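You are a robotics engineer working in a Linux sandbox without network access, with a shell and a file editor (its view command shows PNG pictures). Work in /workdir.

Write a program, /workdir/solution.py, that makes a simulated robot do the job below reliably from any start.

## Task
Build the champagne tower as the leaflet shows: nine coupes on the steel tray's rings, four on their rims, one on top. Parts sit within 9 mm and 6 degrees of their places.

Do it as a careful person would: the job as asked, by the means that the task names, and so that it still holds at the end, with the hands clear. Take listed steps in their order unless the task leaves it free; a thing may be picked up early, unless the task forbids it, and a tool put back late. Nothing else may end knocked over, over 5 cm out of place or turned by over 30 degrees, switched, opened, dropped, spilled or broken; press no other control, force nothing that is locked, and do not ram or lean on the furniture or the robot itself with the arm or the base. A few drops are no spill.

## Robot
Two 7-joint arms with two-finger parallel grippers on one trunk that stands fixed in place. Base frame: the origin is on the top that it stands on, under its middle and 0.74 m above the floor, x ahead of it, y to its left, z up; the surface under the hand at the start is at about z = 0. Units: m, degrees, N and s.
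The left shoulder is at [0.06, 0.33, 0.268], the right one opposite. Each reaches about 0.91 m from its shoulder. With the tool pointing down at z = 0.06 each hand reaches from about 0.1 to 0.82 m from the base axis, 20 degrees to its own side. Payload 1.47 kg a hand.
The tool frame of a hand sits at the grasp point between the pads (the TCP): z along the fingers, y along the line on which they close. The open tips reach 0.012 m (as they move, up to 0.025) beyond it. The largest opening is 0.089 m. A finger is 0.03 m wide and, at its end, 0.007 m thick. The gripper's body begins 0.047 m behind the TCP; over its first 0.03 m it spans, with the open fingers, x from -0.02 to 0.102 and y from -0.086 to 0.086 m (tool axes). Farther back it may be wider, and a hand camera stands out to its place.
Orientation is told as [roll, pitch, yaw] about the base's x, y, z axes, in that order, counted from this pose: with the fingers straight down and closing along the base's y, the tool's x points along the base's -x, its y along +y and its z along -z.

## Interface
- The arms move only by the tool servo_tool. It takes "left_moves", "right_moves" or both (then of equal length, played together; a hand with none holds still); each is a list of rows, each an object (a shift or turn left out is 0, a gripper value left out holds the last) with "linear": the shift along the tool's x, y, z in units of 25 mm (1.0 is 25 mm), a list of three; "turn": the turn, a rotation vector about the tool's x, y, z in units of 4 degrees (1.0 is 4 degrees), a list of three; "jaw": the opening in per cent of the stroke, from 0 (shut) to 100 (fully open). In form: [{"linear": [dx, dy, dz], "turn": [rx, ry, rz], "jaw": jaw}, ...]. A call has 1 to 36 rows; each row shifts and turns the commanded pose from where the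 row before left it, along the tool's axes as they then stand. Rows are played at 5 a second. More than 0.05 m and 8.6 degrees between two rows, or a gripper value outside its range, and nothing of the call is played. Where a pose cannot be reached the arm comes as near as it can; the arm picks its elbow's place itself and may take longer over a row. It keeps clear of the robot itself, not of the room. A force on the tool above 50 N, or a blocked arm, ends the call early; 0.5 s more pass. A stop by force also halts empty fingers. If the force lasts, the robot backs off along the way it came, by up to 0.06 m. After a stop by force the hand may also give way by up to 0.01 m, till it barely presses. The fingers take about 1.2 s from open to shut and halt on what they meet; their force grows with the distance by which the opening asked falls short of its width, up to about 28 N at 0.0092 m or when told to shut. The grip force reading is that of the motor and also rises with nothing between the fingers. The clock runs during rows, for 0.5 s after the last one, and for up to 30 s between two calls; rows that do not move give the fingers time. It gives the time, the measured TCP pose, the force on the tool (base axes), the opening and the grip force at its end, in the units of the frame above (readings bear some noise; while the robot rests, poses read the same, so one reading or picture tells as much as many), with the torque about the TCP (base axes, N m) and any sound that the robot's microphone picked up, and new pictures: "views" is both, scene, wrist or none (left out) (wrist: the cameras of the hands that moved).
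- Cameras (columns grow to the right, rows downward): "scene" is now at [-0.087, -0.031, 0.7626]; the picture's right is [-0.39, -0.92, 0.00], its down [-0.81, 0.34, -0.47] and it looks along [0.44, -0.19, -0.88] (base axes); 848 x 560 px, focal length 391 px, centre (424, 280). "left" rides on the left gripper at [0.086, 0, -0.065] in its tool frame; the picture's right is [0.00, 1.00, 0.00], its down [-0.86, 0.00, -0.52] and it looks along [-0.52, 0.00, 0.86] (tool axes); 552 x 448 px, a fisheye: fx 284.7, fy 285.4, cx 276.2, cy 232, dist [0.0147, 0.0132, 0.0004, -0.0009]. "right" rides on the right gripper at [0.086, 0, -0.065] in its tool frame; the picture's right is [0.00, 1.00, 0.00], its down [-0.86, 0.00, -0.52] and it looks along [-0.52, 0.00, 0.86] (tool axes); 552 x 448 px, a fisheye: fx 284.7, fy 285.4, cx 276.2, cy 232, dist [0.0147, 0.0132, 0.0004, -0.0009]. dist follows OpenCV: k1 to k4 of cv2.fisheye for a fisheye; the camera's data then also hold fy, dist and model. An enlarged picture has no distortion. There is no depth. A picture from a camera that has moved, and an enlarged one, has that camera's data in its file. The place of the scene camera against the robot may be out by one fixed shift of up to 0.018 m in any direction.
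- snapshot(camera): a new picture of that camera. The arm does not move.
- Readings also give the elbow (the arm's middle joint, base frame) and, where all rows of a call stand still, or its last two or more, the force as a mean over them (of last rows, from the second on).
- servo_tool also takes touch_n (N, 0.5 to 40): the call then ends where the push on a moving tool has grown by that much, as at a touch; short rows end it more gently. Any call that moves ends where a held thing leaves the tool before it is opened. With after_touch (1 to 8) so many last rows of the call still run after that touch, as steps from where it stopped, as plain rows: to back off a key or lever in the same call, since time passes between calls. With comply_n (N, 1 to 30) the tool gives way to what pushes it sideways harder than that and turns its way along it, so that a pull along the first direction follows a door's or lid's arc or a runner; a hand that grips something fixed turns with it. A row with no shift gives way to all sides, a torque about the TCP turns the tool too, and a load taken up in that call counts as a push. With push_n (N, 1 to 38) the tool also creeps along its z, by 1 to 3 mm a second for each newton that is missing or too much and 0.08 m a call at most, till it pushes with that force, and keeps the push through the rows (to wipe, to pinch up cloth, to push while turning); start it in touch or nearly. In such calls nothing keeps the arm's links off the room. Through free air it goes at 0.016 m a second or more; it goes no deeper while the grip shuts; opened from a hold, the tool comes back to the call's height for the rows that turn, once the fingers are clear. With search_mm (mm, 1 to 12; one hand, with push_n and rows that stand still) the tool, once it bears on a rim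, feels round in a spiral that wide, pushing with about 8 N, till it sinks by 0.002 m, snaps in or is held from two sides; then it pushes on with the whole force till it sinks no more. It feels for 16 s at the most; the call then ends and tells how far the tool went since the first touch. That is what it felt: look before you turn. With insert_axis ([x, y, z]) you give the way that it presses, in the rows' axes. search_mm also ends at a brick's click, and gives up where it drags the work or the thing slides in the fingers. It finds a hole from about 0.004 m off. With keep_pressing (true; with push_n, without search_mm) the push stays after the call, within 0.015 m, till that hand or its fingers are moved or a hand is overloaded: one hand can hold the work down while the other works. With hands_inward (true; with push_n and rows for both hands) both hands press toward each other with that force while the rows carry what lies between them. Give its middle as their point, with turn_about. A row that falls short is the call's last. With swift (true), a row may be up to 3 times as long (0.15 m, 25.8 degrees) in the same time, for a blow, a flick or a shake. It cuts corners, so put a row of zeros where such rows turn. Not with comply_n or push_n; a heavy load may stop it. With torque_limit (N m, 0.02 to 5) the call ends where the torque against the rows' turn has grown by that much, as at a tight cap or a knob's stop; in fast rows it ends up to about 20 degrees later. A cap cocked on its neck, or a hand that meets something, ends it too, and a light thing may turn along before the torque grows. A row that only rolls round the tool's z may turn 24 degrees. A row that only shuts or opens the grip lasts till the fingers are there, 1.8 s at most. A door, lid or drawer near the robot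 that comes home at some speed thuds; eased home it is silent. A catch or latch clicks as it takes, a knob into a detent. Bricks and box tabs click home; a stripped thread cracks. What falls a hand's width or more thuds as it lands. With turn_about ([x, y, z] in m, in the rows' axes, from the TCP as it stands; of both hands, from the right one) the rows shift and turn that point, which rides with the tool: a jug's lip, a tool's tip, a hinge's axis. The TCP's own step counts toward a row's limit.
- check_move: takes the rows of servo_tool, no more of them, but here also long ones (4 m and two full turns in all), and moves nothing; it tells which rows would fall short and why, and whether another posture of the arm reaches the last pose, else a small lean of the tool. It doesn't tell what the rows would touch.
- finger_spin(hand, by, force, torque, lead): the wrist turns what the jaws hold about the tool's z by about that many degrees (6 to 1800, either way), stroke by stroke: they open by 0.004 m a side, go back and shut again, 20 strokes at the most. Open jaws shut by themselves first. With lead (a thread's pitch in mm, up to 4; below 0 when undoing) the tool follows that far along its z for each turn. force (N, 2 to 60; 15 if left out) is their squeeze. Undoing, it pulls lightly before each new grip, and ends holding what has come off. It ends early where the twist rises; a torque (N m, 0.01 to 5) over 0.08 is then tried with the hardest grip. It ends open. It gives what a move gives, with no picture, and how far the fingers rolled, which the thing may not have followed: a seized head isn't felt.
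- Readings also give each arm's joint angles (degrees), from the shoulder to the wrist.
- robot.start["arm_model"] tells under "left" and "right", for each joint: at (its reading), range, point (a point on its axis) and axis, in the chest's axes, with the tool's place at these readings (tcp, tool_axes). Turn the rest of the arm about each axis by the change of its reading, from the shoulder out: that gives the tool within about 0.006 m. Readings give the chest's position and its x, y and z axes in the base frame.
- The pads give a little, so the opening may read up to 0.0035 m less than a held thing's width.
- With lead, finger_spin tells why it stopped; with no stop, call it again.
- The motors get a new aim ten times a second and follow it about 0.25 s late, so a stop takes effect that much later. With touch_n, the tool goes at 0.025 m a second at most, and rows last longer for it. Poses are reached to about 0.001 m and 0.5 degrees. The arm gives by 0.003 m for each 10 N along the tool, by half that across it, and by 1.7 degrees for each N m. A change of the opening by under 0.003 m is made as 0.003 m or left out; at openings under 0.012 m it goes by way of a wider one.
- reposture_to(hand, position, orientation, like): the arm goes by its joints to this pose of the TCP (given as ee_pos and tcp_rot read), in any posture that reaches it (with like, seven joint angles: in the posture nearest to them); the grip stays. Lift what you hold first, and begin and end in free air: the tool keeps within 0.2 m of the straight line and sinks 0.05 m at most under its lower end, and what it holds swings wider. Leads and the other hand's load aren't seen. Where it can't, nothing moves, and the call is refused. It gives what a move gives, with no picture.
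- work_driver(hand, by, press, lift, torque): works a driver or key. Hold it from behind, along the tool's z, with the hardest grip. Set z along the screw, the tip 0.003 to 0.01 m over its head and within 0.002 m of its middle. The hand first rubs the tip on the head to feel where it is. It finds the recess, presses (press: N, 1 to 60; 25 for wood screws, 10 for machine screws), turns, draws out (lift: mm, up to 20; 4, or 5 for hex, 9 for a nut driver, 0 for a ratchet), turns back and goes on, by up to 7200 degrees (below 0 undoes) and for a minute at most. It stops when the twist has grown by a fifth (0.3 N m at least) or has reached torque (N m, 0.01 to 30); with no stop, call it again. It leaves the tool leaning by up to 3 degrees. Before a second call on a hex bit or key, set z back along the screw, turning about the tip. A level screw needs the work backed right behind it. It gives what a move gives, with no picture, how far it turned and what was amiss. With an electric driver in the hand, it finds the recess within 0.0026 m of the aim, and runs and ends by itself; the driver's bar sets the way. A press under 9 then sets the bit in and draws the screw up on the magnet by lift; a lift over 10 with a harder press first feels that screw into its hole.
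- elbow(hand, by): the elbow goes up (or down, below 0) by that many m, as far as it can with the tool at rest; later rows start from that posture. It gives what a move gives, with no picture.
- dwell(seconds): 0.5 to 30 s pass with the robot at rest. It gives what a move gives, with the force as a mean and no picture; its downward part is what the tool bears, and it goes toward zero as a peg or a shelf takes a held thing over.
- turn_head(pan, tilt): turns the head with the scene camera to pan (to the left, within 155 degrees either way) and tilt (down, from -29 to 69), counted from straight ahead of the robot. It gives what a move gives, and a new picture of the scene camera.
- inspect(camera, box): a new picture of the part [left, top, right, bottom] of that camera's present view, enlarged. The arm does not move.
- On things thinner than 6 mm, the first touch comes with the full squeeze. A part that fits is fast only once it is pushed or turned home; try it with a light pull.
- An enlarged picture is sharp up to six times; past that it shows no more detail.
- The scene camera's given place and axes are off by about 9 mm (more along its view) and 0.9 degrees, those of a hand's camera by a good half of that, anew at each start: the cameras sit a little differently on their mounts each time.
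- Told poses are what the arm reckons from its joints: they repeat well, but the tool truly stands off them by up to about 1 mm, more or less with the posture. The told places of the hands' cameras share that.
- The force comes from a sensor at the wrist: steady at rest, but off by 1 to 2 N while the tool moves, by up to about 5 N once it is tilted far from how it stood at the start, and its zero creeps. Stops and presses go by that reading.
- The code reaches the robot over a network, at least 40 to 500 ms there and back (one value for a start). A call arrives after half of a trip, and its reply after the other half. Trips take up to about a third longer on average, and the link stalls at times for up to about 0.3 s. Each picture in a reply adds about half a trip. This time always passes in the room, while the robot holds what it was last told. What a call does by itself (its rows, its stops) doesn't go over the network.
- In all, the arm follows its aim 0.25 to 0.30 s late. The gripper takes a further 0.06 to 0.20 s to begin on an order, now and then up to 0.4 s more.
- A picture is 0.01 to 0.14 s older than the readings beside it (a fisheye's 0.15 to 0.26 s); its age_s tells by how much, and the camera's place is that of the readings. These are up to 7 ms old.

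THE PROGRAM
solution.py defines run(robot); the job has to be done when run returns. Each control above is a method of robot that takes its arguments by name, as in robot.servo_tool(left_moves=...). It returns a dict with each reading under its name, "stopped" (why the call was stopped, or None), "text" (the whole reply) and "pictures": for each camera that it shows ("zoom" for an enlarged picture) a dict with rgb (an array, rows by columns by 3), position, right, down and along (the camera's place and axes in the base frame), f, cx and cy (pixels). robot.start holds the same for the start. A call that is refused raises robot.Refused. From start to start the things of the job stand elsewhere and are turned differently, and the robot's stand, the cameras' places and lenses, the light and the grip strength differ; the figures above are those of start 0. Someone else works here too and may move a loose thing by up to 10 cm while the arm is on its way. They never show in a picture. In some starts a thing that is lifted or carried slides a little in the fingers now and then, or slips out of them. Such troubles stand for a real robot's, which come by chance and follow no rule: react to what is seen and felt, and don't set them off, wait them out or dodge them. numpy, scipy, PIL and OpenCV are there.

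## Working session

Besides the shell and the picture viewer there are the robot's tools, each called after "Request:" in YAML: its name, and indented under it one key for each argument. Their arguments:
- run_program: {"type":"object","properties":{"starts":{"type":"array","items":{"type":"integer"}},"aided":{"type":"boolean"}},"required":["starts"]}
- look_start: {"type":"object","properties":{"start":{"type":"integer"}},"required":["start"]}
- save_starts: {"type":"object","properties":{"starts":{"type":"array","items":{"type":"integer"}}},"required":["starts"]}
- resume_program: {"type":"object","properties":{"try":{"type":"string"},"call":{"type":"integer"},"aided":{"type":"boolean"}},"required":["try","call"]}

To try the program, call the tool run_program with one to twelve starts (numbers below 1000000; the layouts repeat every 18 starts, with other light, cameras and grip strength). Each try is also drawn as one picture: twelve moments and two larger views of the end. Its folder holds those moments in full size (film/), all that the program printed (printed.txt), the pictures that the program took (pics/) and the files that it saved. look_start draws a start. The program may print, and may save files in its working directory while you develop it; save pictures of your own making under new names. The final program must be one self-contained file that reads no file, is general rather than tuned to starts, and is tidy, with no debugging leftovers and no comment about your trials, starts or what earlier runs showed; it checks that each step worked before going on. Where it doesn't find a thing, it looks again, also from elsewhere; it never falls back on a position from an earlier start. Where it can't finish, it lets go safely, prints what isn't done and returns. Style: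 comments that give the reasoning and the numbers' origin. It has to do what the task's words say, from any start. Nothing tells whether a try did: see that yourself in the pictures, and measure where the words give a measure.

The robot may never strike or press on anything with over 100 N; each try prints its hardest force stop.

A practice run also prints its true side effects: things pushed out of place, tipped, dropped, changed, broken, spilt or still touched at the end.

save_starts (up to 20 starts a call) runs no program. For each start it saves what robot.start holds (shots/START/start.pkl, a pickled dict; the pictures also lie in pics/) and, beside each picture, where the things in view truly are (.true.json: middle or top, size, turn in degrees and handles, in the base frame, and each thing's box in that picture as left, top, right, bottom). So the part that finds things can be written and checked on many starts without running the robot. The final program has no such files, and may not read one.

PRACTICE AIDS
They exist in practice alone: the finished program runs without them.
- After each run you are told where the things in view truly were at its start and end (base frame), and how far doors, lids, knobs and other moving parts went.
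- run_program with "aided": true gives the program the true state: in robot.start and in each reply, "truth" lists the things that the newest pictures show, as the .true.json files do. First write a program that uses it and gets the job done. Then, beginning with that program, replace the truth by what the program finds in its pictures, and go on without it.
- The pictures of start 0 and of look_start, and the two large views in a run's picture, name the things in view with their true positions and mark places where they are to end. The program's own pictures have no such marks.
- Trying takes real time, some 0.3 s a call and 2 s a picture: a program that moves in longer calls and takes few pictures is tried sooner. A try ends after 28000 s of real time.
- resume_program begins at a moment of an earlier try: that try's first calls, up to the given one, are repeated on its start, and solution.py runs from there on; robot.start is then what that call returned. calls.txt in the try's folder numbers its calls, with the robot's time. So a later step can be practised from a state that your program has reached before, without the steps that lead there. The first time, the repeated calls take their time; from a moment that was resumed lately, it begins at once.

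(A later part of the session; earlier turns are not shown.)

```bash
cd /workdir && ls && ls dev && wc -l dev/core.py dev/debug.py && cat dev/mk.sh && sed -n 1,420p dev/core.py
```

```text
dev
pics
runs
shots
solution.py
start0
base.py
base2.py
core.py
debug.py
kin.py
mk.sh
vis0.py
 1019 dev/core.py
   49 dev/debug.py
 1068 total
cd /workdir; cat dev/core.py dev/debug.py > solution.py; python3 -c "import ast;ast.parse(open('solution.py').read())"
"""Builds the champagne tower: nine coupes on the tray's rings, four on their rims, one on top.

The bowl (88 mm) is as wide as the open jaws, so a coupe is pinched at its rim from above, one
finger inside and one outside. Everything is located by the hand cameras, from the gold bands of
the coupes and the gold rings of the tray: a circle of known size gives its place in space from
a single picture. The coupe in the hand is measured the same way, so a slide in the fingers is
seen and made up for. Each round of the main loop moves one coupe and then looks at the result;
whatever is found missing or out of place becomes the work of a later round.

Lengths are in m, angles in radians, places in the base frame unless a comment says otherwise.
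"""
from dataclasses import dataclass
from itertools import permutations, product

import cv2
import numpy as np
from scipy.ndimage import map_coordinates, maximum_filter
from scipy.optimize import least_squares
from scipy.spatial.transform import Rotation

# The coupe and the tray, as measured in pictures from several sides.
HEIGHT, RADIUS = 0.111, 0.044
BAND_RADIUS, BAND_HEIGHT = 0.0429, 0.1087   # middle line of the gold band, above the sole
RING_RADIUS, PITCH = 0.0383, 0.092          # the pitch leaves 4 mm between two bowls
MAT, TRAY_HALF = 0.0035, 0.155              # height of the tray's floor; half of its width
# The leaflet's tiers as (tier, x, y), in pitches from the tray's middle.
PLACES = [(tier, x - (2 - tier) / 2, y - (2 - tier) / 2)
          for tier in range(3) for x in range(3 - tier) for y in range(3 - tier)]
IN_PLACE = 0.004        # well inside the 9 mm allowed, and no more than the gap to a neighbour

# The pinch. The bowl's wall is upright for its top 17 mm and the shut tips reach 25 mm past the
# TCP, so a TCP 9 mm above the rim takes all of that wall but stays off the slope below it.
TIPS = 0.025
PINCH_HEIGHT = HEIGHT + 0.009
PINCH_RADIUS = 0.041    # flat pads on a round wall meet 3 mm inside of its outer face
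OPEN = 22               # per cent: 20 mm, which leaves 7 mm on either side of the wall
HELD_GAP = (0.002, 0.012)   # the opening reads about 5.5 mm on a rim, and 0 on nothing
# Corners of the open outer finger, as (outward, sideways) from the TCP.
FINGER = np.array([[0.010, -0.015], [0.010, 0.015], [0.017, -0.015], [0.017, 0.015],
                   [0.023, -0.010], [0.023, 0.010], [0.023, 0.0]])

# Balls that cover the right arm stretched straight up, as (link, x, y, z, radius) from the
# shoulder, drawn over pictures of the arm; the left arm is its mirror image.
ARM_BALLS = np.array([
    [0, 0, 0, -0.22, 0.05], [0, 0, 0, -0.14, 0.05], [1, 0, 0, -0.07, 0.05], [1, 0, 0, 0, 0.05],
    [2, 0, 0.085, 0, 0.05], [2, 0, 0.08, 0.1, 0.05], [2, 0, 0, 0.125, 0.05],
    [2, 0, 0, 0.19, 0.05], [3, 0, 0.02, 0.24, 0.05], [3, 0.053, 0.035, 0.293, 0.05],
    [4, 0.053, -0.07, 0.293, 0.045], [4, -0.025, -0.07, 0.39, 0.045], [4, -0.025, 0, 0.395, 0.05],
    [5, -0.025, 0, 0.5, 0.05], [5, -0.025, -0.055, 0.635, 0.045], [6, -0.025, 0, 0.635, 0.045],
    [6, -0.101, 0, 0.62, 0.045], [6, -0.101, 0, 0.7, 0.045]])
COLUMN, LIMBS = slice(0, 7), slice(7, 17)   # the balls at the shoulder; those that swing wide
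# Balls round the hand, as (x, y, z, radius) in the tool frame: flange, body, camera, plug.
HAND_BALLS = np.array([[0, 0, -0.14, 0.05], [0, 0.025, -0.08, 0.04], [0, -0.025, -0.08, 0.04],
                       [0.09, 0, -0.072, 0.025], [-0.045, 0, -0.1, 0.025]])
HEAD_POST = np.array([[-0.19 * z, 0, z, 0.06] for z in np.arange(0.03, 0.8, 0.05)])
WALL_X = -0.19          # the bench's back edge; a folded arm's elbow can reach the wall behind it
LEAFLET_TOP = 0.265     # the tallest loose thing but for the tower: the limbs stay above it
AMPLE, SCANT = 0.04, 0.012  # room that is sought, and the least taken (the balls are good to 1 cm)
HEADROOM = 0.03         # under the tips or a carried foot: allows for a slide in the fingers
HUB = 0.45              # from this far out of the shoulder the elbow is free to swing either way
LOOK_HEIGHT, SURVEY_HEIGHT = 0.26, 0.34

UP = np.array([0.0, 0.0, 1.0])
SPOKES = np.exp(2j * np.pi * np.arange(72) / 72)


class Setback(Exception):
    """A step did not work; the round is given up and the next one starts from a fresh look."""


def rotation(vector):
    return cv2.Rodrigues(np.asarray(vector, float))[0]


def rotation_vector(matrix):
    return Rotation.from_matrix(matrix).as_rotvec()


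def wrapped(angle):
    return (angle + np.pi) % (2 * np.pi) - np.pi


def unit(angle):
    return np.array([np.cos(angle), np.sin(angle)])


def apart(a, b):
    """The distance between two points as seen from above."""
    return float(np.hypot(a[0] - b[0], a[1] - b[1]))


def fingers_down(heading):
    """The tool's axes with the fingers straight down and the camera on the side of heading."""
    c, s = unit(heading)
    return np.array([[c, s, 0], [s, -c, 0], [0, 0, -1]])


def righting(axis):
    """The least rotation that makes axis point up."""
    normal = np.cross(axis, UP)
    return rotation(normal / np.sinc(np.arccos(min(axis[2], 1.0)) / np.pi))


def circle(centre, axis, radius):
    return centre + radius * np.c_[SPOKES.real, SPOKES.imag] @ righting(axis)[:2]


def ball_gap(these, those):
    """The least gap between two sets of balls, each given as rows of (x, y, z, radius)."""
    distance = np.linalg.norm(these[:, None, :3] - those[None, :, :3], axis=2)
    return (distance - these[:, 3:] - those[:, 3]).min()


# ---------------------------------------------------------------------------------- seeing

class View:
    """A picture of a hand camera, with the means to find gold circles in it."""

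    def __init__(self, picture, tool, mount):
        self.lens, self.tool = picture, tool
        axes = np.array([picture["right"], picture["down"], picture["along"]], float).T
        self.told = np.array(picture["position"], float), Rotation.from_matrix(axes).as_matrix()
        self.remount(mount)
        # Gold lacks blue. A log ratio ignores shading, and the top-hat removes colour cast and
        # broad tints such as the floor's; it is wider than the band at its nearest (15 px).
        rgb = cv2.GaussianBlur(np.asarray(picture["rgb"], np.float32), (0, 0), 0.6)
        warmth = np.log((0.6 * rgb[..., 0] + 0.4 * rgb[..., 1] + 25) / (rgb[..., 2] + 25))
        disc = cv2.getStructuringElement(cv2.MORPH_ELLIPSE, (23, 23))
        self.gold = cv2.morphologyEx(warmth, cv2.MORPH_TOPHAT, disc)

    def remount(self, mount):
        """Corrects the camera's told pose by a shift and a turn in its own axes."""
        position, axes = self.told
        self.position, self.axes = position + axes @ mount[:3], axes @ rotation(mount[3:])

    def project(self, points):
        ray = (points - self.position) @ self.axes
        off_axis = np.hypot(ray[..., 0], ray[..., 1]) + 1e-12
        angle = np.arctan2(off_axis, ray[..., 2])
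        scale = angle * np.polyval([*self.lens["dist"][::-1], 1], angle ** 2) / off_axis
        return (ray[..., :2] * scale[..., None] * [self.lens["f"], self.lens["fy"]]
                + [self.lens["cx"], self.lens["cy"]])

    def sees(self, points):
        """Which points lie in the picture and are not hidden by the hand itself."""
        pixels, size = self.project(points), np.array(self.gold.shape[::-1])
        framed = ((pixels > 5) & (pixels < size - 6)).all(-1)
        framed &= np.linalg.norm(pixels - size / 2, axis=-1) < 0.53 * size[0]   # dark corners
        eye, far = ((p - self.tool[0]) @ self.tool[1] for p in (self.position, points))
        # Where the ray crosses the plane of the fingers' near edges, 15 mm from the TCP.
        share = (eye[0] - 0.015) / np.maximum(eye[0] - far[..., 0], 1e-6)
        y, z = (eye[k] + share * (far[..., k] - eye[k]) for k in (1, 2))
        hidden = (z < TIPS) & (abs(y) < 0.023) | (z < -0.022) & (abs(y) < 0.06) | (z < -0.04)
        return framed & ~(hidden & (share < 1))

    def sample(self, pixels):
        return map_coordinates(self.gold, [pixels[..., 1], pixels[..., 0]], order=1)

    def trace(self, points, reach):
        """Seeks the middle of a gold line within reach px to either side of a closed curve."""
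        pixels = self.project(points)
        along = np.roll(pixels, -1, 0) - np.roll(pixels, 1, 0)
        normals = along[:, ::-1] * [-1, 1] / np.linalg.norm(along, axis=1)[:, None]
        offsets = np.arange(-reach - 10, reach + 10.1, 0.5)
        profile = self.sample(pixels[:, None] + offsets[:, None] * normals[:, None])
        nearness = np.where(abs(offsets) <= reach, 1 - 0.3 * (offsets / reach) ** 2, 0)
        peak = np.argmax(profile * nearness, axis=1)[:, None]
        height = np.take_along_axis(profile, peak, 1)
        # The line is the run of samples above half the peak; clipping evens out its highlights.
        run = np.cumsum(profile < height / 2, axis=1)
        weight = np.clip(profile - height / 2, 0, height / 5)
        weight *= run == np.take_along_axis(run, peak, 1)
        middle = weight @ offsets / (weight.sum(1) + 1e-9)
        found = (height[:, 0] > 0.18) & self.sees(points)   # gold gives 0.4 to 1, grain under 0.1
        return found, (pixels + middle[:, None] * normals)[found], normals[found]

    def fit(self, centre, axis, radius, play, lean):
        """Fits a circle from a close guess, whose height is good to play and its axis to lean.

        Returns its centre and axis, or None unless most of what should show of it does."""
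        def shape(x):
            return centre + x[:3], rotation([x[3], x[4], 0]) @ axis

        def misses(x):
            pixels = self.project(circle(*shape(x), radius)[found])
            return np.r_[((pixels - marks) * normals).sum(1), x[2] / play, x[3:] / lean]

        x = np.zeros(5)
        for reach in (6, 4, 2.5):
            found, marks, normals = self.trace(circle(*shape(x), radius), reach)
            if found.sum() < 24:    # a third of the circle
                return None
            x = least_squares(misses, x, loss="cauchy", f_scale=reach / 5, max_nfev=8,
                              x_scale=[0.001, 0.001, 0.001, 0.02, 0.02]).x
        agreeing = (abs(misses(x)[:-3]) < 1).sum()
        showing = self.sees(circle(*shape(x), radius)).sum()
        return shape(x) if agreeing >= max(24, 0.6 * showing) else None

    def find(self, height, radius, play=0.001):
        """The centres of the level gold circles of this radius that lie at about this height."""
        cell = 0.002
        reach = min(0.42, 1.6 * (self.position[2] - height))    # flatter views fit badly
        if reach < 2 * radius:
            return []
        steps = np.arange(-reach, reach, cell)
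        grid = np.stack(np.broadcast_arrays(self.position[0] + steps[:, None],
                                            self.position[1] + steps, height), -1)
        seen = self.sees(grid).astype(np.float32)
        gold = np.minimum(self.sample(self.project(grid)) / 0.35, 1) * seen
        span = np.arange(-25, 26) * cell
        hoop = np.maximum(0, 1 - abs(np.hypot(span[:, None], span) - radius) / cell)
        gold, seen = (cv2.filter2D(layer, -1, hoop / hoop.sum(), borderType=cv2.BORDER_CONSTANT)
                      for layer in (gold, seen))
        score = gold / np.maximum(seen, 0.5)
        centres = []
        for guess in grid[(score > 0.45) & (score == maximum_filter(score, 21))]:
            fitted = self.fit(guess, UP, radius, play, 0.005)
            # Circles of another tier can look alike, but their size puts them cm off this plane.
            if fitted and abs(fitted[0][2] - height) < 0.007 + play and fitted[1][2] > 0.98:
                if all(apart(fitted[0], other) > 0.03 for other in centres):
                    centres.append(fitted[0])
        return centres

    def find_held(self, last):
        """The held coupe's band as (centre, axis) in the tool frame, or None; last is a guess."""
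        origin, axes = self.tool
        side = np.sign(last[0][1])
        # It may have slid along the pads or swung about the pinch: all such poses are scored.
        pinch = np.array([0, 0, PINCH_HEIGHT - BAND_HEIGHT])
        hoop = circle(np.array([0, side * PINCH_RADIUS, 0]), UP, BAND_RADIUS)[::2]
        turns = Rotation.from_rotvec(np.radians(list(product(
            range(-12, 13, 3), range(-30, 31, 3), [0])))).as_matrix()
        shifts = pinch + np.array(list(product(np.arange(-0.009, 0.01, 0.003), [0],
                                               np.arange(-0.003, 0.016, 0.002))))
        hoops = (hoop @ turns.transpose(0, 2, 1))[:, None] + shifts[None, :, None]
        score = np.minimum(self.sample(self.project(origin + hoops @ axes.T)), 0.8).mean(-1)
        turn, shift = np.unravel_index(np.argmax(score), score.shape)
        for centre, axis in ((hoops[turn, shift].mean(0), -turns[turn][:, 2]), last):
            fitted = self.fit(origin + axes @ centre, axes @ axis, BAND_RADIUS, 0.01, 0.2)
            if fitted:
                return (fitted[0] - origin) @ axes, fitted[1] @ axes
        return None


def calibrate(views):
    """Finds how a camera truly sits on its mount (told to some 5 mm and half a degree).

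    With the right correction every band and ring lies at its known height, and at one and the
    same place in all views; as the hand turns between them, that fixes all six numbers."""
    def misses(mount):
        for view in views:
            view.remount(mount)
        points = np.array([view.position + view.axes @ ray for view, ray, _ in sightings])
        same = twins / twins.sum(1, keepdims=True)
        return np.r_[(points - same @ points)[:, :2].ravel() / 0.001,
                     (points[:, 2] - heights) / 0.001, mount[:3] / 0.02, mount[3:] / 0.03]

    mount = np.zeros(6)
    for play in (0.02, 0.01):   # the second pass is free of the first one's tilt
        sightings = [(view, (centre - view.position) @ view.axes, centre)
                     for view in views
                     for height, radius in ((BAND_HEIGHT, BAND_RADIUS), (MAT, RING_RADIUS))
                     for centre in view.find(height, radius, play)
                     if apart(centre, view.position) < 0.3]
        if len(sightings) < 8:
            return None
        centres = np.array([centre for _, _, centre in sightings])
        heights = np.where(centres[:, 2] > BAND_HEIGHT / 2, BAND_HEIGHT, MAT)
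        twins = np.linalg.norm(centres[:, None] - centres, axis=2) < 2 * play
        if (twins.sum(1) > 1).sum() < 6:
            return None
        mount = least_squares(misses, mount, loss="cauchy", x_scale=0.001).x
    return mount if np.median(abs(misses(mount))) < 1.5 else None


def fit_tray(rings):
    """The tray's middle and its x direction, as complex numbers, from seven or more rings."""
    points = np.array([complex(*ring[:2]) for ring in rings])
    grid = PITCH * np.array([complex(x, y) for tier, x, y in PLACES if tier == 0])
    for middle, other in permutations(points, 2):
        step = other - middle
        if abs(abs(step) - PITCH) > 0.004 or abs(np.angle(step)) > 0.8:
            continue
        node, point = np.nonzero(abs(middle + grid[:, None] * step / abs(step) - points) < 0.006)
        if len(set(node)) >= 7:     # a grid that is one ring off would match six at most
            model, seen = grid[node], points[point]
            turn = np.vdot(model - model.mean(), seen - seen.mean())
            return seen.mean() - model.mean() * turn / abs(turn), turn / abs(turn)
    return None


# ---------------------------------------------------------------------------------- moving

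class Arm:
    """One arm: its readings, a model of its links, and its moves.

    Poses are planned as stances about the shoulder: (distance, bearing, height, twist, tilt x,
    tilt y), where twist is the camera's side counted from straight outward. A line between two
    stances curves round the shoulder and never winds the wrist through its stop at 175 degrees.
    A way is a list of legs, and a leg an array of stances."""

    def __init__(self, robot, name):
        self.robot, self.name = robot, name
        self.side = 1 if name == "left" else -1
        self.mount = None       # the camera's correction, once it is known
        self.grip = None        # the held coupe's band, (centre, axis) in the tool frame
        model, chest = robot.start["arm_model"][name], np.array(robot.start["chest position"])
        self.model_joints, self.limits = np.radians(model["at"]), np.radians(model["range"])
        self.pivots, self.hinges = chest + model["point"], np.array(model["axis"], float)
        self.model_tool = chest + model["tcp"], np.array(model["tool_axes"], float).T
        self.shoulder = self.pivots[0]
        self.links = ARM_BALLS[:, 0].astype(int)
        turns, shifts = (part[self.links] for part in self.frames(np.zeros(7)))
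        centres = self.shoulder + ARM_BALLS[:, 1:4] * [1, -self.side, 1]
        self.centres = np.einsum("nji,nj->ni", turns, centres - shifts)
        self.read(robot.start)

    def read(self, reply):
        self.reply = reply
        self.position = np.array(reply[self.name + "_ee_pos"], float)
        turn = Rotation.from_euler("xyz", reply[self.name + "_tcp_rot"], degrees=True)
        self.axes = turn.as_matrix() @ fingers_down(np.pi)
        self.joints = np.radians(reply[self.name + "_joint angles"])
        self.lift_force = reply[self.name + "_ft_force"][2]
        self.gap = reply[self.name + "_finger_gap"]
        self.stance = self.stance_of(self.position, self.axes)

    def stance_of(self, position, axes):
        x, y = position[:2] - self.shoulder[:2]
        level = righting(-axes[:, 2])
        camera = level @ axes[:, 0]
        bearing = np.arctan2(y, x)
        twist = wrapped(np.arctan2(camera[1], camera[0]) - bearing)
        return np.r_[np.hypot(x, y), bearing, position[2], twist, -rotation_vector(level)[:2]]

    def pose_of(self, stance):
        distance, bearing, height, twist, *tilt = stance
        return (np.r_[self.shoulder[:2] + distance * unit(bearing), height],
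                rotation([*tilt, 0]) @ fingers_down(bearing + twist))

    def frames(self, joints):
        """How each link has turned and shifted from where the arm's model has it."""
        turns, shifts = [np.eye(3)], [np.zeros(3)]
        for pivot, hinge, angle in zip(self.pivots, self.hinges, joints - self.model_joints):
            turn = turns[-1] @ rotation(hinge * angle)
            shifts.append(shifts[-1] + (turns[-1] - turn) @ pivot)
            turns.append(turn)
        return np.array(turns), np.array(shifts)

    def tool_at(self, joints):
        """The tool's position and axes, and the Jacobian."""
        turns, shifts = self.frames(joints)
        position = turns[7] @ self.model_tool[0] + shifts[7]
        pivots = np.einsum("nij,nj->ni", turns[:7], self.pivots) + shifts[:7]
        hinges = np.einsum("nij,nj->ni", turns[:7], self.hinges)
        jacobian = np.vstack([np.cross(hinges, position - pivots).T, hinges.T])
        return position, turns[7] @ self.model_tool[1], jacobian

    def track(self, joints, stance):
        """Foresees the joints at a nearby stance: the servo takes the least joint motion."""
        position, axes = self.pose_of(stance)
        for _ in range(2):
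            at, turned, jacobian = self.tool_at(joints)
            error = np.r_[position - at, cv2.Rodrigues(axes @ turned.T)[0].ravel()]
            joints = joints + jacobian.T @ np.linalg.solve(
                jacobian @ jacobian.T + 1e-6 * np.eye(6), error)
        return joints

    def swings(self, joints, stance, sense):
        """Postures that follow one another as the elbow swings to one side, the tool at rest."""
        direction = sense * np.array([1.0, 0, -1, 0, 0, 0, 0])
        for _ in range(16):
            free = np.linalg.svd(self.tool_at(joints)[2])[2][6]
            direction = free * np.sign(free @ direction)
            joints = self.track(joints + 0.25 * direction, stance)
            yield joints

    def balls(self, joints):
        """Balls round the arm and round the hand, and the tool's pose."""
        turns, shifts = self.frames(joints)
        arm = np.einsum("nij,nj->ni", turns[self.links], self.centres) + shifts[self.links]
        position, axes = turns[7] @ self.model_tool[0] + shifts[7], turns[7] @ self.model_tool[1]
        return (np.c_[arm, ARM_BALLS[:, 4]],
                np.c_[position + HAND_BALLS[:, :3] @ axes.T, HAND_BALLS[:, 3]], position, axes)

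    def paces(self, leg, step, eased=False):
        """Stances along a leg, at most step and 7.5 degrees apart (a row may turn 8.6)."""
        change = np.diff(leg, axis=0)
        length = np.linalg.norm([change[:, 0], change[:, 1] * leg[1:, 0], change[:, 2]], axis=0)
        turn = np.linalg.norm([change[:, 1] + change[:, 3], change[:, 4], change[:, 5]], axis=0)
        cost = np.r_[0, np.cumsum(np.maximum(length / step, turn / np.radians(7.5)) + 1e-9)]
        pace = np.ones(int(np.ceil(cost[-1])))
        if eased and cost[-1] > 1:  # gentle starts and stops spare the pinch and keep corners true
            pace = np.r_[0.3, 0.7, pace[2:], 0.7, 0.3]
        marks = np.cumsum(pace) / pace.sum() * cost[-1]
        return np.array([np.interp(marks, cost, column) for column in leg.T]).T

    def play(self, rows, look=False, touch=None):
        """Plays rows and lets the arm settle; a picture lags the readings by up to 0.26 s."""
        rows = rows + [{}] * (3 if look else 2)
        for first in range(0, len(rows), 36):
            options = {self.name + "_moves": rows[first:first + 36]}
            if touch:
                options["touch_n"] = touch
            if look and first + 36 >= len(rows):
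                options["views"] = "wrist"
            self.read(self.robot.servo_tool(**options))
            if self.reply["stopped"]:
                raise Setback(self.reply["stopped"])

    def follow(self, way, step=0.04, jaw=None, **options):
        rows, position, axes = [], self.position, self.axes
        for leg in way:
            for stance in self.paces(leg, step, eased=True):
                to, turned = self.pose_of(stance)
                rows.append({"linear": ((to - position) @ axes / 0.025).tolist(),
                             "turn": (np.degrees(rotation_vector(axes.T @ turned)) / 4).tolist()})
                position, axes = to, turned
        if jaw is not None:
            rows[0]["jaw"] = jaw
```

```bash
cd /workdir && sed -n 420,800p dev/core.py
```

```text
            rows[0]["jaw"] = jaw
        self.play(rows, **options)
        if np.linalg.norm(self.position - position) > 0.008:
            raise Setback(f"the {self.name} hand fell short of its aim")

    def go(self, stance, **options):
        self.follow([np.array([self.stance, stance])], **options)

    def rise(self, by, **options):
        self.go(self.stance + [0, 0, by, 0, 0, 0], **options)

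    def swing_to(self, joints):
        self.read(self.robot.reposture_to(
            hand=self.name, position=self.position.tolist(),
            orientation=list(self.reply[self.name + "_tcp_rot"]),
            like=np.degrees(joints).tolist()))
        if self.reply["stopped"] or abs(self.joints - joints).max() > np.radians(15):
            raise Setback(f"the {self.name} elbow did not swing as asked")

    def view(self):
        """The picture that came with the last move, or else a new one."""
        picture = (self.reply["pictures"].get(self.name)
                   or self.robot.snapshot(camera=self.name)["pictures"][self.name])
        mount = np.zeros(6) if self.mount is None else self.mount
        return View(picture, (self.position, self.axes), mount)

    def pinching(self):
        return HELD_GAP[0] < self.gap < HELD_GAP[1]

    def pinch_stance(self, foot, bearing, side):
        """The stance that pinches a coupe at this bearing from its axis, on this side in y."""
        position = foot + np.r_[PINCH_RADIUS * unit(bearing), PINCH_HEIGHT]
        return self.stance_of(position, fingers_down(bearing - side * np.pi / 2))

    def holding_stance(self, foot, heading):
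        """The stance that holds the coupe upright on foot, however it hangs in the fingers."""
        centre, axis = self.grip
        axes = fingers_down(heading)
        axes = righting(axes @ axis) @ axes
        return self.stance_of(foot + BAND_HEIGHT * UP - axes @ centre, axes)

    def held_foot(self):
        centre, axis = self.grip
        return self.position + self.axes @ (centre - BAND_HEIGHT * axis)


def at_height(stance, height):
    return np.r_[stance[:2], height, stance[3:]]


# ---------------------------------------------------------------------------------- the job

@dataclass(eq=False)
class Coupe:
    foot: np.ndarray    # the middle of its sole
    tier: int           # 0 on the bench or on the tray
    doubt: float        # grows with the distance and slant from which it was measured


@dataclass
class Route:
    room: float         # the least room that the arm has on it
    hub: np.ndarray     # the stance at which the elbow swings first, if it has to
    postures: list      # the steps of that swing


@dataclass
class Job:
    arm: Arm
    coupe: Coupe
    goal: object        # one of PLACES, or a free spot on the bench as an array
    side: int           # the side of the tool, in its y, on which the coupe hangs
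    take: float         # bearing of the pinch from the coupe's axis, where it is taken
    put: float          # and where it is put
    route: Route = None


class Builder:
    def __init__(self, robot):
        self.robot = robot
        self.left, self.right = Arm(robot, "left"), Arm(robot, "right")
        self.coupes = []
        self.tray = None
        self.parked = set()

    # ---- what is where

    def foot_of(self, goal):
        if isinstance(goal, np.ndarray):
            return goal
        tier, x, y = goal
        spot = self.tray[0] + self.tray[1] * PITCH * complex(x, y)
        return np.array([spot.real, spot.imag, MAT + tier * HEIGHT])

    def off_tray(self, point):
        """How far a point lies outside the tray's edge; below 0 over the tray."""
        local = (complex(*point[:2]) - self.tray[0]) / self.tray[1]
        return max(abs(local.real), abs(local.imag)) - TRAY_HALF

    def covered(self, coupe):
        return any(other.tier > coupe.tier and apart(other.foot, coupe.foot) < 2 * RADIUS
                   for other in self.coupes)

    def occupant(self, place):
        for coupe in self.coupes:
            # One that already bears another is not taken out again for less than the 9 mm.
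            limit = 0.008 if self.covered(coupe) else IN_PLACE
            if coupe.tier == place[0] and apart(coupe.foot, self.foot_of(place)) < limit:
                return coupe
        return None

    def open_places(self):
        return [place for place in PLACES if not self.occupant(place)]

    def notice(self, view, held=None):
        """Brings the list of coupes up to date, and returns those seen; held is left out."""
        seen = []
        for tier in range(min(3, 2 + max([coupe.tier for coupe in self.coupes], default=-1))):
            for band in view.find(MAT / 2 + tier * HEIGHT + BAND_HEIGHT, BAND_RADIUS):
                if tier and (self.tray is None or self.off_tray(band) > 0):
                    continue
                if held is not None and np.linalg.norm(band - held) < RADIUS:
                    continue
                ray = band - view.position
                new = Coupe(band - BAND_HEIGHT * UP, tier, ray @ ray / -ray[2])
                # Two coupes can't stand closer than a bowl's width: any such entry is this one.
                old = sorted((c for c in self.coupes if c.tier == tier
                              and apart(c.foot, band) < 2 * RADIUS - 0.008),
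                             key=lambda c: apart(c.foot, band))
                self.coupes = [c for c in self.coupes if c not in old[1:]]
                if not old:
                    self.coupes.append(new)
                elif new.doubt < max(old[0].doubt, 0.3) or apart(old[0].foot, band) > 0.006:
                    old[0].foot, old[0].doubt = new.foot, new.doubt
                seen.append(old[0] if old else new)
        if held is None:
            self.coupes = [c for c in self.coupes if c in seen or not self.gone(c, view)]
        return seen

    def gone(self, coupe, view):
        """Whether a view shows the coupe's place plainly, and no gold band there."""
        band = circle(coupe.foot + BAND_HEIGHT * UP, UP, BAND_RADIUS)
        plain = view.sees(band).sum()
        return (plain > 50 and not self.covered(coupe)
                and apart(coupe.foot, view.position) < view.position[2] - band[0, 2]
                and view.trace(band, 3)[0].sum() < 0.6 * plain)

    def look(self, arm):
        view = arm.view()
        if not any(self.off_tray(coupe.foot) < 0 for coupe in self.coupes):
            self.recheck_tray(view.find(MAT, RING_RADIUS))
        return self.notice(view)

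    def recheck_tray(self, rings):
        tray = fit_tray(rings)
        if tray and abs(tray[0] - self.tray[0]) + PITCH * abs(tray[1] - self.tray[1]) > IN_PLACE:
            self.tray = tray

    def survey(self, arm, further=0.0):
        """Looks over an arm's part of the bench, with the camera on three sides of the hand."""
        self.park(self.other(arm))
        # (distance, bearing, twist) in m and degrees; the left arm's part lies to its right.
        stops = ([(0.46, -20, 0), (0.42, -45, -80), (0.54, -62, 0), (0.42, -52, 80)]
                 if arm is self.left else
                 [(0.46, -62, 80), (0.48, -42, 0), (0.42, -42, -80), (0.38, -8, -80),
                  (0.38, 5, 0), (0.38, 20, 80)])
        views = []
        for distance, bearing, twist in stops:
            stance = np.array([distance + further, np.radians(bearing), SURVEY_HEIGHT,
                               np.radians(twist), 0, 0])
            self.travel(arm, stance, look=True)
            views.append(arm.view())
        if arm.mount is None:
            arm.mount = calibrate(views)
        if arm.mount is None:
            return
        if arm is self.right:
            self.tray = fit_tray([ring for view in views for ring in view.find(MAT, RING_RADIUS)
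                                  if apart(ring, view.position) < 0.25]) or self.tray
        for view in views:
            self.notice(view)

    # ---- finding a way

    def other(self, arm):
        return self.right if arm is self.left else self.left

    def crossing(self, arm, start, end, hang=TIPS):
        """The way between two stances, over all coupes; hang is what hangs below the TCP."""
        leg = np.linspace(start, end, 40)
        spots = arm.shoulder[:2] + leg[:, :1] * unit(leg[:, 1]).T
        tops = np.full(len(leg), MAT + HEIGHT)      # one may have been put anywhere on the bench
        for coupe in self.coupes:
            # The hand with its camera reaches 0.12 m out from the TCP.
            near = np.linalg.norm(spots - coupe.foot[:2], axis=1) < RADIUS + 0.125
            tops[near] = np.maximum(tops[near], coupe.foot[2] + HEIGHT)
        ramps = tops - np.linalg.norm(spots[:, None] - spots, axis=2)   # climb at 45 degrees
        leg[:, 2] = np.maximum(leg[:, 2], ramps.max(1) + HEADROOM + hang)
        return [np.array([start, leg[0]]), leg]

    def obstacles(self, arm, but=None):
        """Balls round the rest of the robot, and the coupes' bowls as (x, y, top)."""
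        other = self.other(arm)
        bowls = [coupe.foot + HEIGHT * UP for coupe in self.coupes if coupe is not but]
        return (np.vstack([HEAD_POST, *other.balls(other.joints)[:2]]),
                np.array(bowls).reshape(-1, 3))

    def room(self, arm, joints, obstacles, side=0):
        """The least gap between an arm in this posture and all else; side: of a held coupe."""
        robot, bowls = obstacles
        links, hand, position, axes = arm.balls(joints)
        moving = np.vstack([links[LIMBS], hand])
        wide = np.linalg.norm(moving[:, None, :2] - bowls[:, :2], axis=2) - RADIUS
        high = moving[:, 2:3] - bowls[:, 2]
        to_bowls = np.hypot(np.maximum(wide, 0), np.maximum(high, 0)) - moving[:, 3:]
        if side:
            load = position + np.array([[0, side * PINCH_RADIUS, z] for z in (0.02, 0.1)]) @ axes.T
            hand = np.vstack([hand, np.c_[load, [RADIUS, RADIUS]]])
        # Joint stops count as well, 20 degrees as 4 cm. The elbow is straight at 23 degrees and
        # may fold nearly to its stop.
        slack = np.minimum(joints - arm.limits[:, 0], arm.limits[:, 1] - joints)
        slack[3] = min(joints[3] - np.radians(40), 3 * slack[3])
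        return min(to_bowls.min(initial=1), 0.115 * slack.min(),
                   (moving[:, 0] - moving[:, 3]).min() - WALL_X,
                   (links[LIMBS, 2] - links[LIMBS, 3]).min() - LEAFLET_TOP,
                   ball_gap(np.vstack([links[LIMBS], hand]), robot), ball_gap(hand, links[COLUMN]))

    def rehearse(self, arm, joints, ways, obstacles, floor=0.0):
        """Follows (way, side) pairs in the model: the least room on them, and the last posture."""
        least = AMPLE
        for way, side in ways:
            for stance in np.vstack([arm.paces(leg, 0.04) for leg in way]):
                joints = arm.track(joints, stance)
                least = min(least, self.room(arm, joints, obstacles, side))
                if least < floor:
                    return least, joints
        return least, joints

    def route(self, arm, to, then=(), but=None):
        """How to get to a stance in a posture that also suits the ways that follow, or None.

        The servo picks the elbow's place with no regard for the room. If its choice would come
        too near anything, the hand first goes out to the hub and the elbow is swung there."""
        def ways(start):
            return [(self.crossing(arm, start, to), 0), *then]

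        obstacles = self.obstacles(arm, but)
        best = Route(self.rehearse(arm, arm.joints, ways(arm.stance), obstacles)[0], None, [])
        if best.room < AMPLE:
            hub = np.r_[max(arm.stance[0], HUB), arm.stance[1], max(arm.stance[2], LOOK_HEIGHT),
                        arm.stance[3], 0, 0]
            out = self.crossing(arm, arm.stance, hub)
            hub = out[-1][-1]
            first, joints = self.rehearse(arm, arm.joints, [(out, 0)], obstacles, floor=-1)
            onward, merit = ways(hub), best.room
            for sense in (1, -1) if first > 0 else ():
                postures = []
                for posture in [joints, *arm.swings(joints, hub, sense)]:
                    postures.append(posture)
                    if self.room(arm, posture, obstacles) < SCANT:
                        break
                    price = 0.003 + 0.0005 * len(postures)  # a swing has to be worth its while
                    if merit + price >= AMPLE:
                        break
                    room = self.rehearse(arm, posture, onward, obstacles, merit + price)[0]
                    if room - price > merit:
                        best, merit = Route(room, hub, postures[1:]), room - price
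        return best if best.room >= SCANT else None

    def travel(self, arm, to, route=None, **options):
        route = route or self.route(arm, to)
        if route is None:
            raise Setback(f"no clear way for the {self.name_of(arm)}")
        self.parked.discard(arm)
        if route.hub is not None:
            arm.follow(self.crossing(arm, arm.stance, route.hub))
            # In steps of 45 degrees or less the hand strays no more than a cm or two.
            for posture in route.postures[::-3][::-1]:
                arm.swing_to(posture)
        arm.follow(self.crossing(arm, arm.stance, to), **options)

    def name_of(self, arm):
        return arm.name + " arm"

    def park(self, arm):
        """Takes an arm out to its own side, clear of the other's work and above the leaflet."""
        if arm not in self.parked:
            bearing = np.radians(35 if arm is self.left else -70)
            self.travel(arm, np.array([0.43, bearing, SURVEY_HEIGHT + 0.02, 0, 0, 0]))
            self.parked.add(arm)

    # ---- choosing the next move

    def finger_room(self, foot, bearing, but):
        """The gap between the open outer finger and the nearest other bowl."""
        corners = (foot[:2] + (PINCH_RADIUS + FINGER[:, :1]) * unit(bearing)
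                   + FINGER[:, 1:] * unit(bearing + np.pi / 2))
        return min((np.linalg.norm(corners - coupe.foot[:2], axis=1).min() - RADIUS
                    for coupe in self.coupes
                    if coupe is not but and coupe.foot[2] > foot[2] - HEIGHT / 2), default=1)

    def pinches(self, arm, foot, side, but):
        """The better bearings for a pinch on a coupe at foot, as (cost, bearing), best first."""
        rated = []
        for bearing in np.radians(np.arange(0, 360, 15)):
            room = self.finger_room(foot, bearing, but)
            distance, _, _, twist, *_ = arm.pinch_stance(foot, bearing, side)
            if room > 0.003 and 0.2 < distance < 0.69 and abs(twist) < np.radians(135):
                # Wanted: 2 cm beside the finger, an arm neither folded nor stretched, and a
                # wrist near the middle of its range.
                rated.append((200 * max(0, 0.02 - room) + 25 * max(0, 0.33 - distance)
                              + 25 * max(0, distance - 0.52) + 0.3 * twist ** 2, bearing))
        best = []
        for cost, bearing in sorted(rated):
            if all(abs(wrapped(bearing - other)) > 0.6 for _, other in best):
                best.append((cost, bearing))
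        return best[:3]

    def overlook(self, arm, pinch):
        """The stance above a pinch from which the coupe and its neighbours are in view."""
        above = at_height(pinch, pinch[2] - PINCH_HEIGHT + LOOK_HEIGHT)
        return self.crossing(arm, above, above)[-1][-1]

    def plan(self, arm, coupe, goal):
        """The best job that takes this coupe to this goal with this arm, or None."""
        self.park(self.other(arm))
        foot = self.foot_of(goal)
        options = sorted((take_cost + put_cost, side, take, put) for side in (1, -1)
                         for take_cost, take in self.pinches(arm, coupe.foot, side, coupe)
                         for put_cost, put in self.pinches(arm, foot, side, coupe))
        for _, side, take, put in options[:6]:
            start, end = arm.pinch_stance(coupe.foot, take, side), arm.pinch_stance(foot, put, side)
            above = self.overlook(arm, start)
            carry = self.crossing(arm, start, end, PINCH_HEIGHT)
            then = [([np.array([above, start])], 0),
                    ([*carry, np.array([carry[-1][-1], end])], side),
                    ([np.array([end, self.overlook(arm, end)])], 0)]
            route = self.route(arm, above, then, coupe)
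            if route:
                return Job(arm, coupe, goal, side, take, put, route)
        return None

    def awkwardness(self, foot):
        """Above 0 where the right arm is cramped, stretched or has to pass the head's post."""
        distance = apart(foot, self.right.shoulder)
        return max(0.24 - distance, distance - 0.58, 0.18 - foot[0] if foot[1] > 0 else -1)

    def free_spots(self, coupe):
        """Bare spots on the bench that suit the right arm, the nearest to this coupe first."""
        spots = [np.array([x, y, 0]) for x in np.arange(0.2, 0.47, 0.02)
                 for y in np.arange(-0.1, 0.2, 0.02)]
        return sorted((spot for spot in spots
                       if self.off_tray(spot) > 0.07 and self.awkwardness(spot) < -0.03
                       and all(apart(spot, other.foot) > 0.11
                               for other in self.coupes if other is not coupe)),
                      key=lambda spot: apart(spot, coupe.foot))

    def candidates(self):
        """(arm, coupe, goal) in the order in which they are worth trying."""
        wanting = self.open_places()
        # Tier by tier, as the leaflet goes. The row next to the right shoulder comes first,
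        # while the finger still has free room on its far side.
        places = [place for place in wanting if place[0] == wanting[0][0]]
        settled = [self.occupant(place) for place in PLACES]
        loose = [c for c in self.coupes if c not in settled and not self.covered(c)]
        strays = [coupe for coupe in loose if self.off_tray(coupe.foot) < 0]
        benched = [coupe for coupe in loose if coupe not in strays]

        def free(coupe):
            return [place for place in places
                    if all(apart(other.foot, self.foot_of(place)) > 2 * RADIUS - 0.002
                           for other in self.coupes
                           if other is not coupe and other.tier == place[0])]

        for coupe in sorted(strays, key=lambda c: -c.tier):
            for place in sorted(free(coupe), key=lambda p: apart(self.foot_of(p), coupe.foot))[:2]:
                yield self.right, coupe, place
        # The right arm stands at the tray. What is awkward for it goes first, with the left arm,
        # which just reaches the nearest rings.
        awkward = sorted((coupe for coupe in benched if self.awkwardness(coupe.foot) > 0
                          and apart(coupe.foot, self.left.shoulder) < 0.68),
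```

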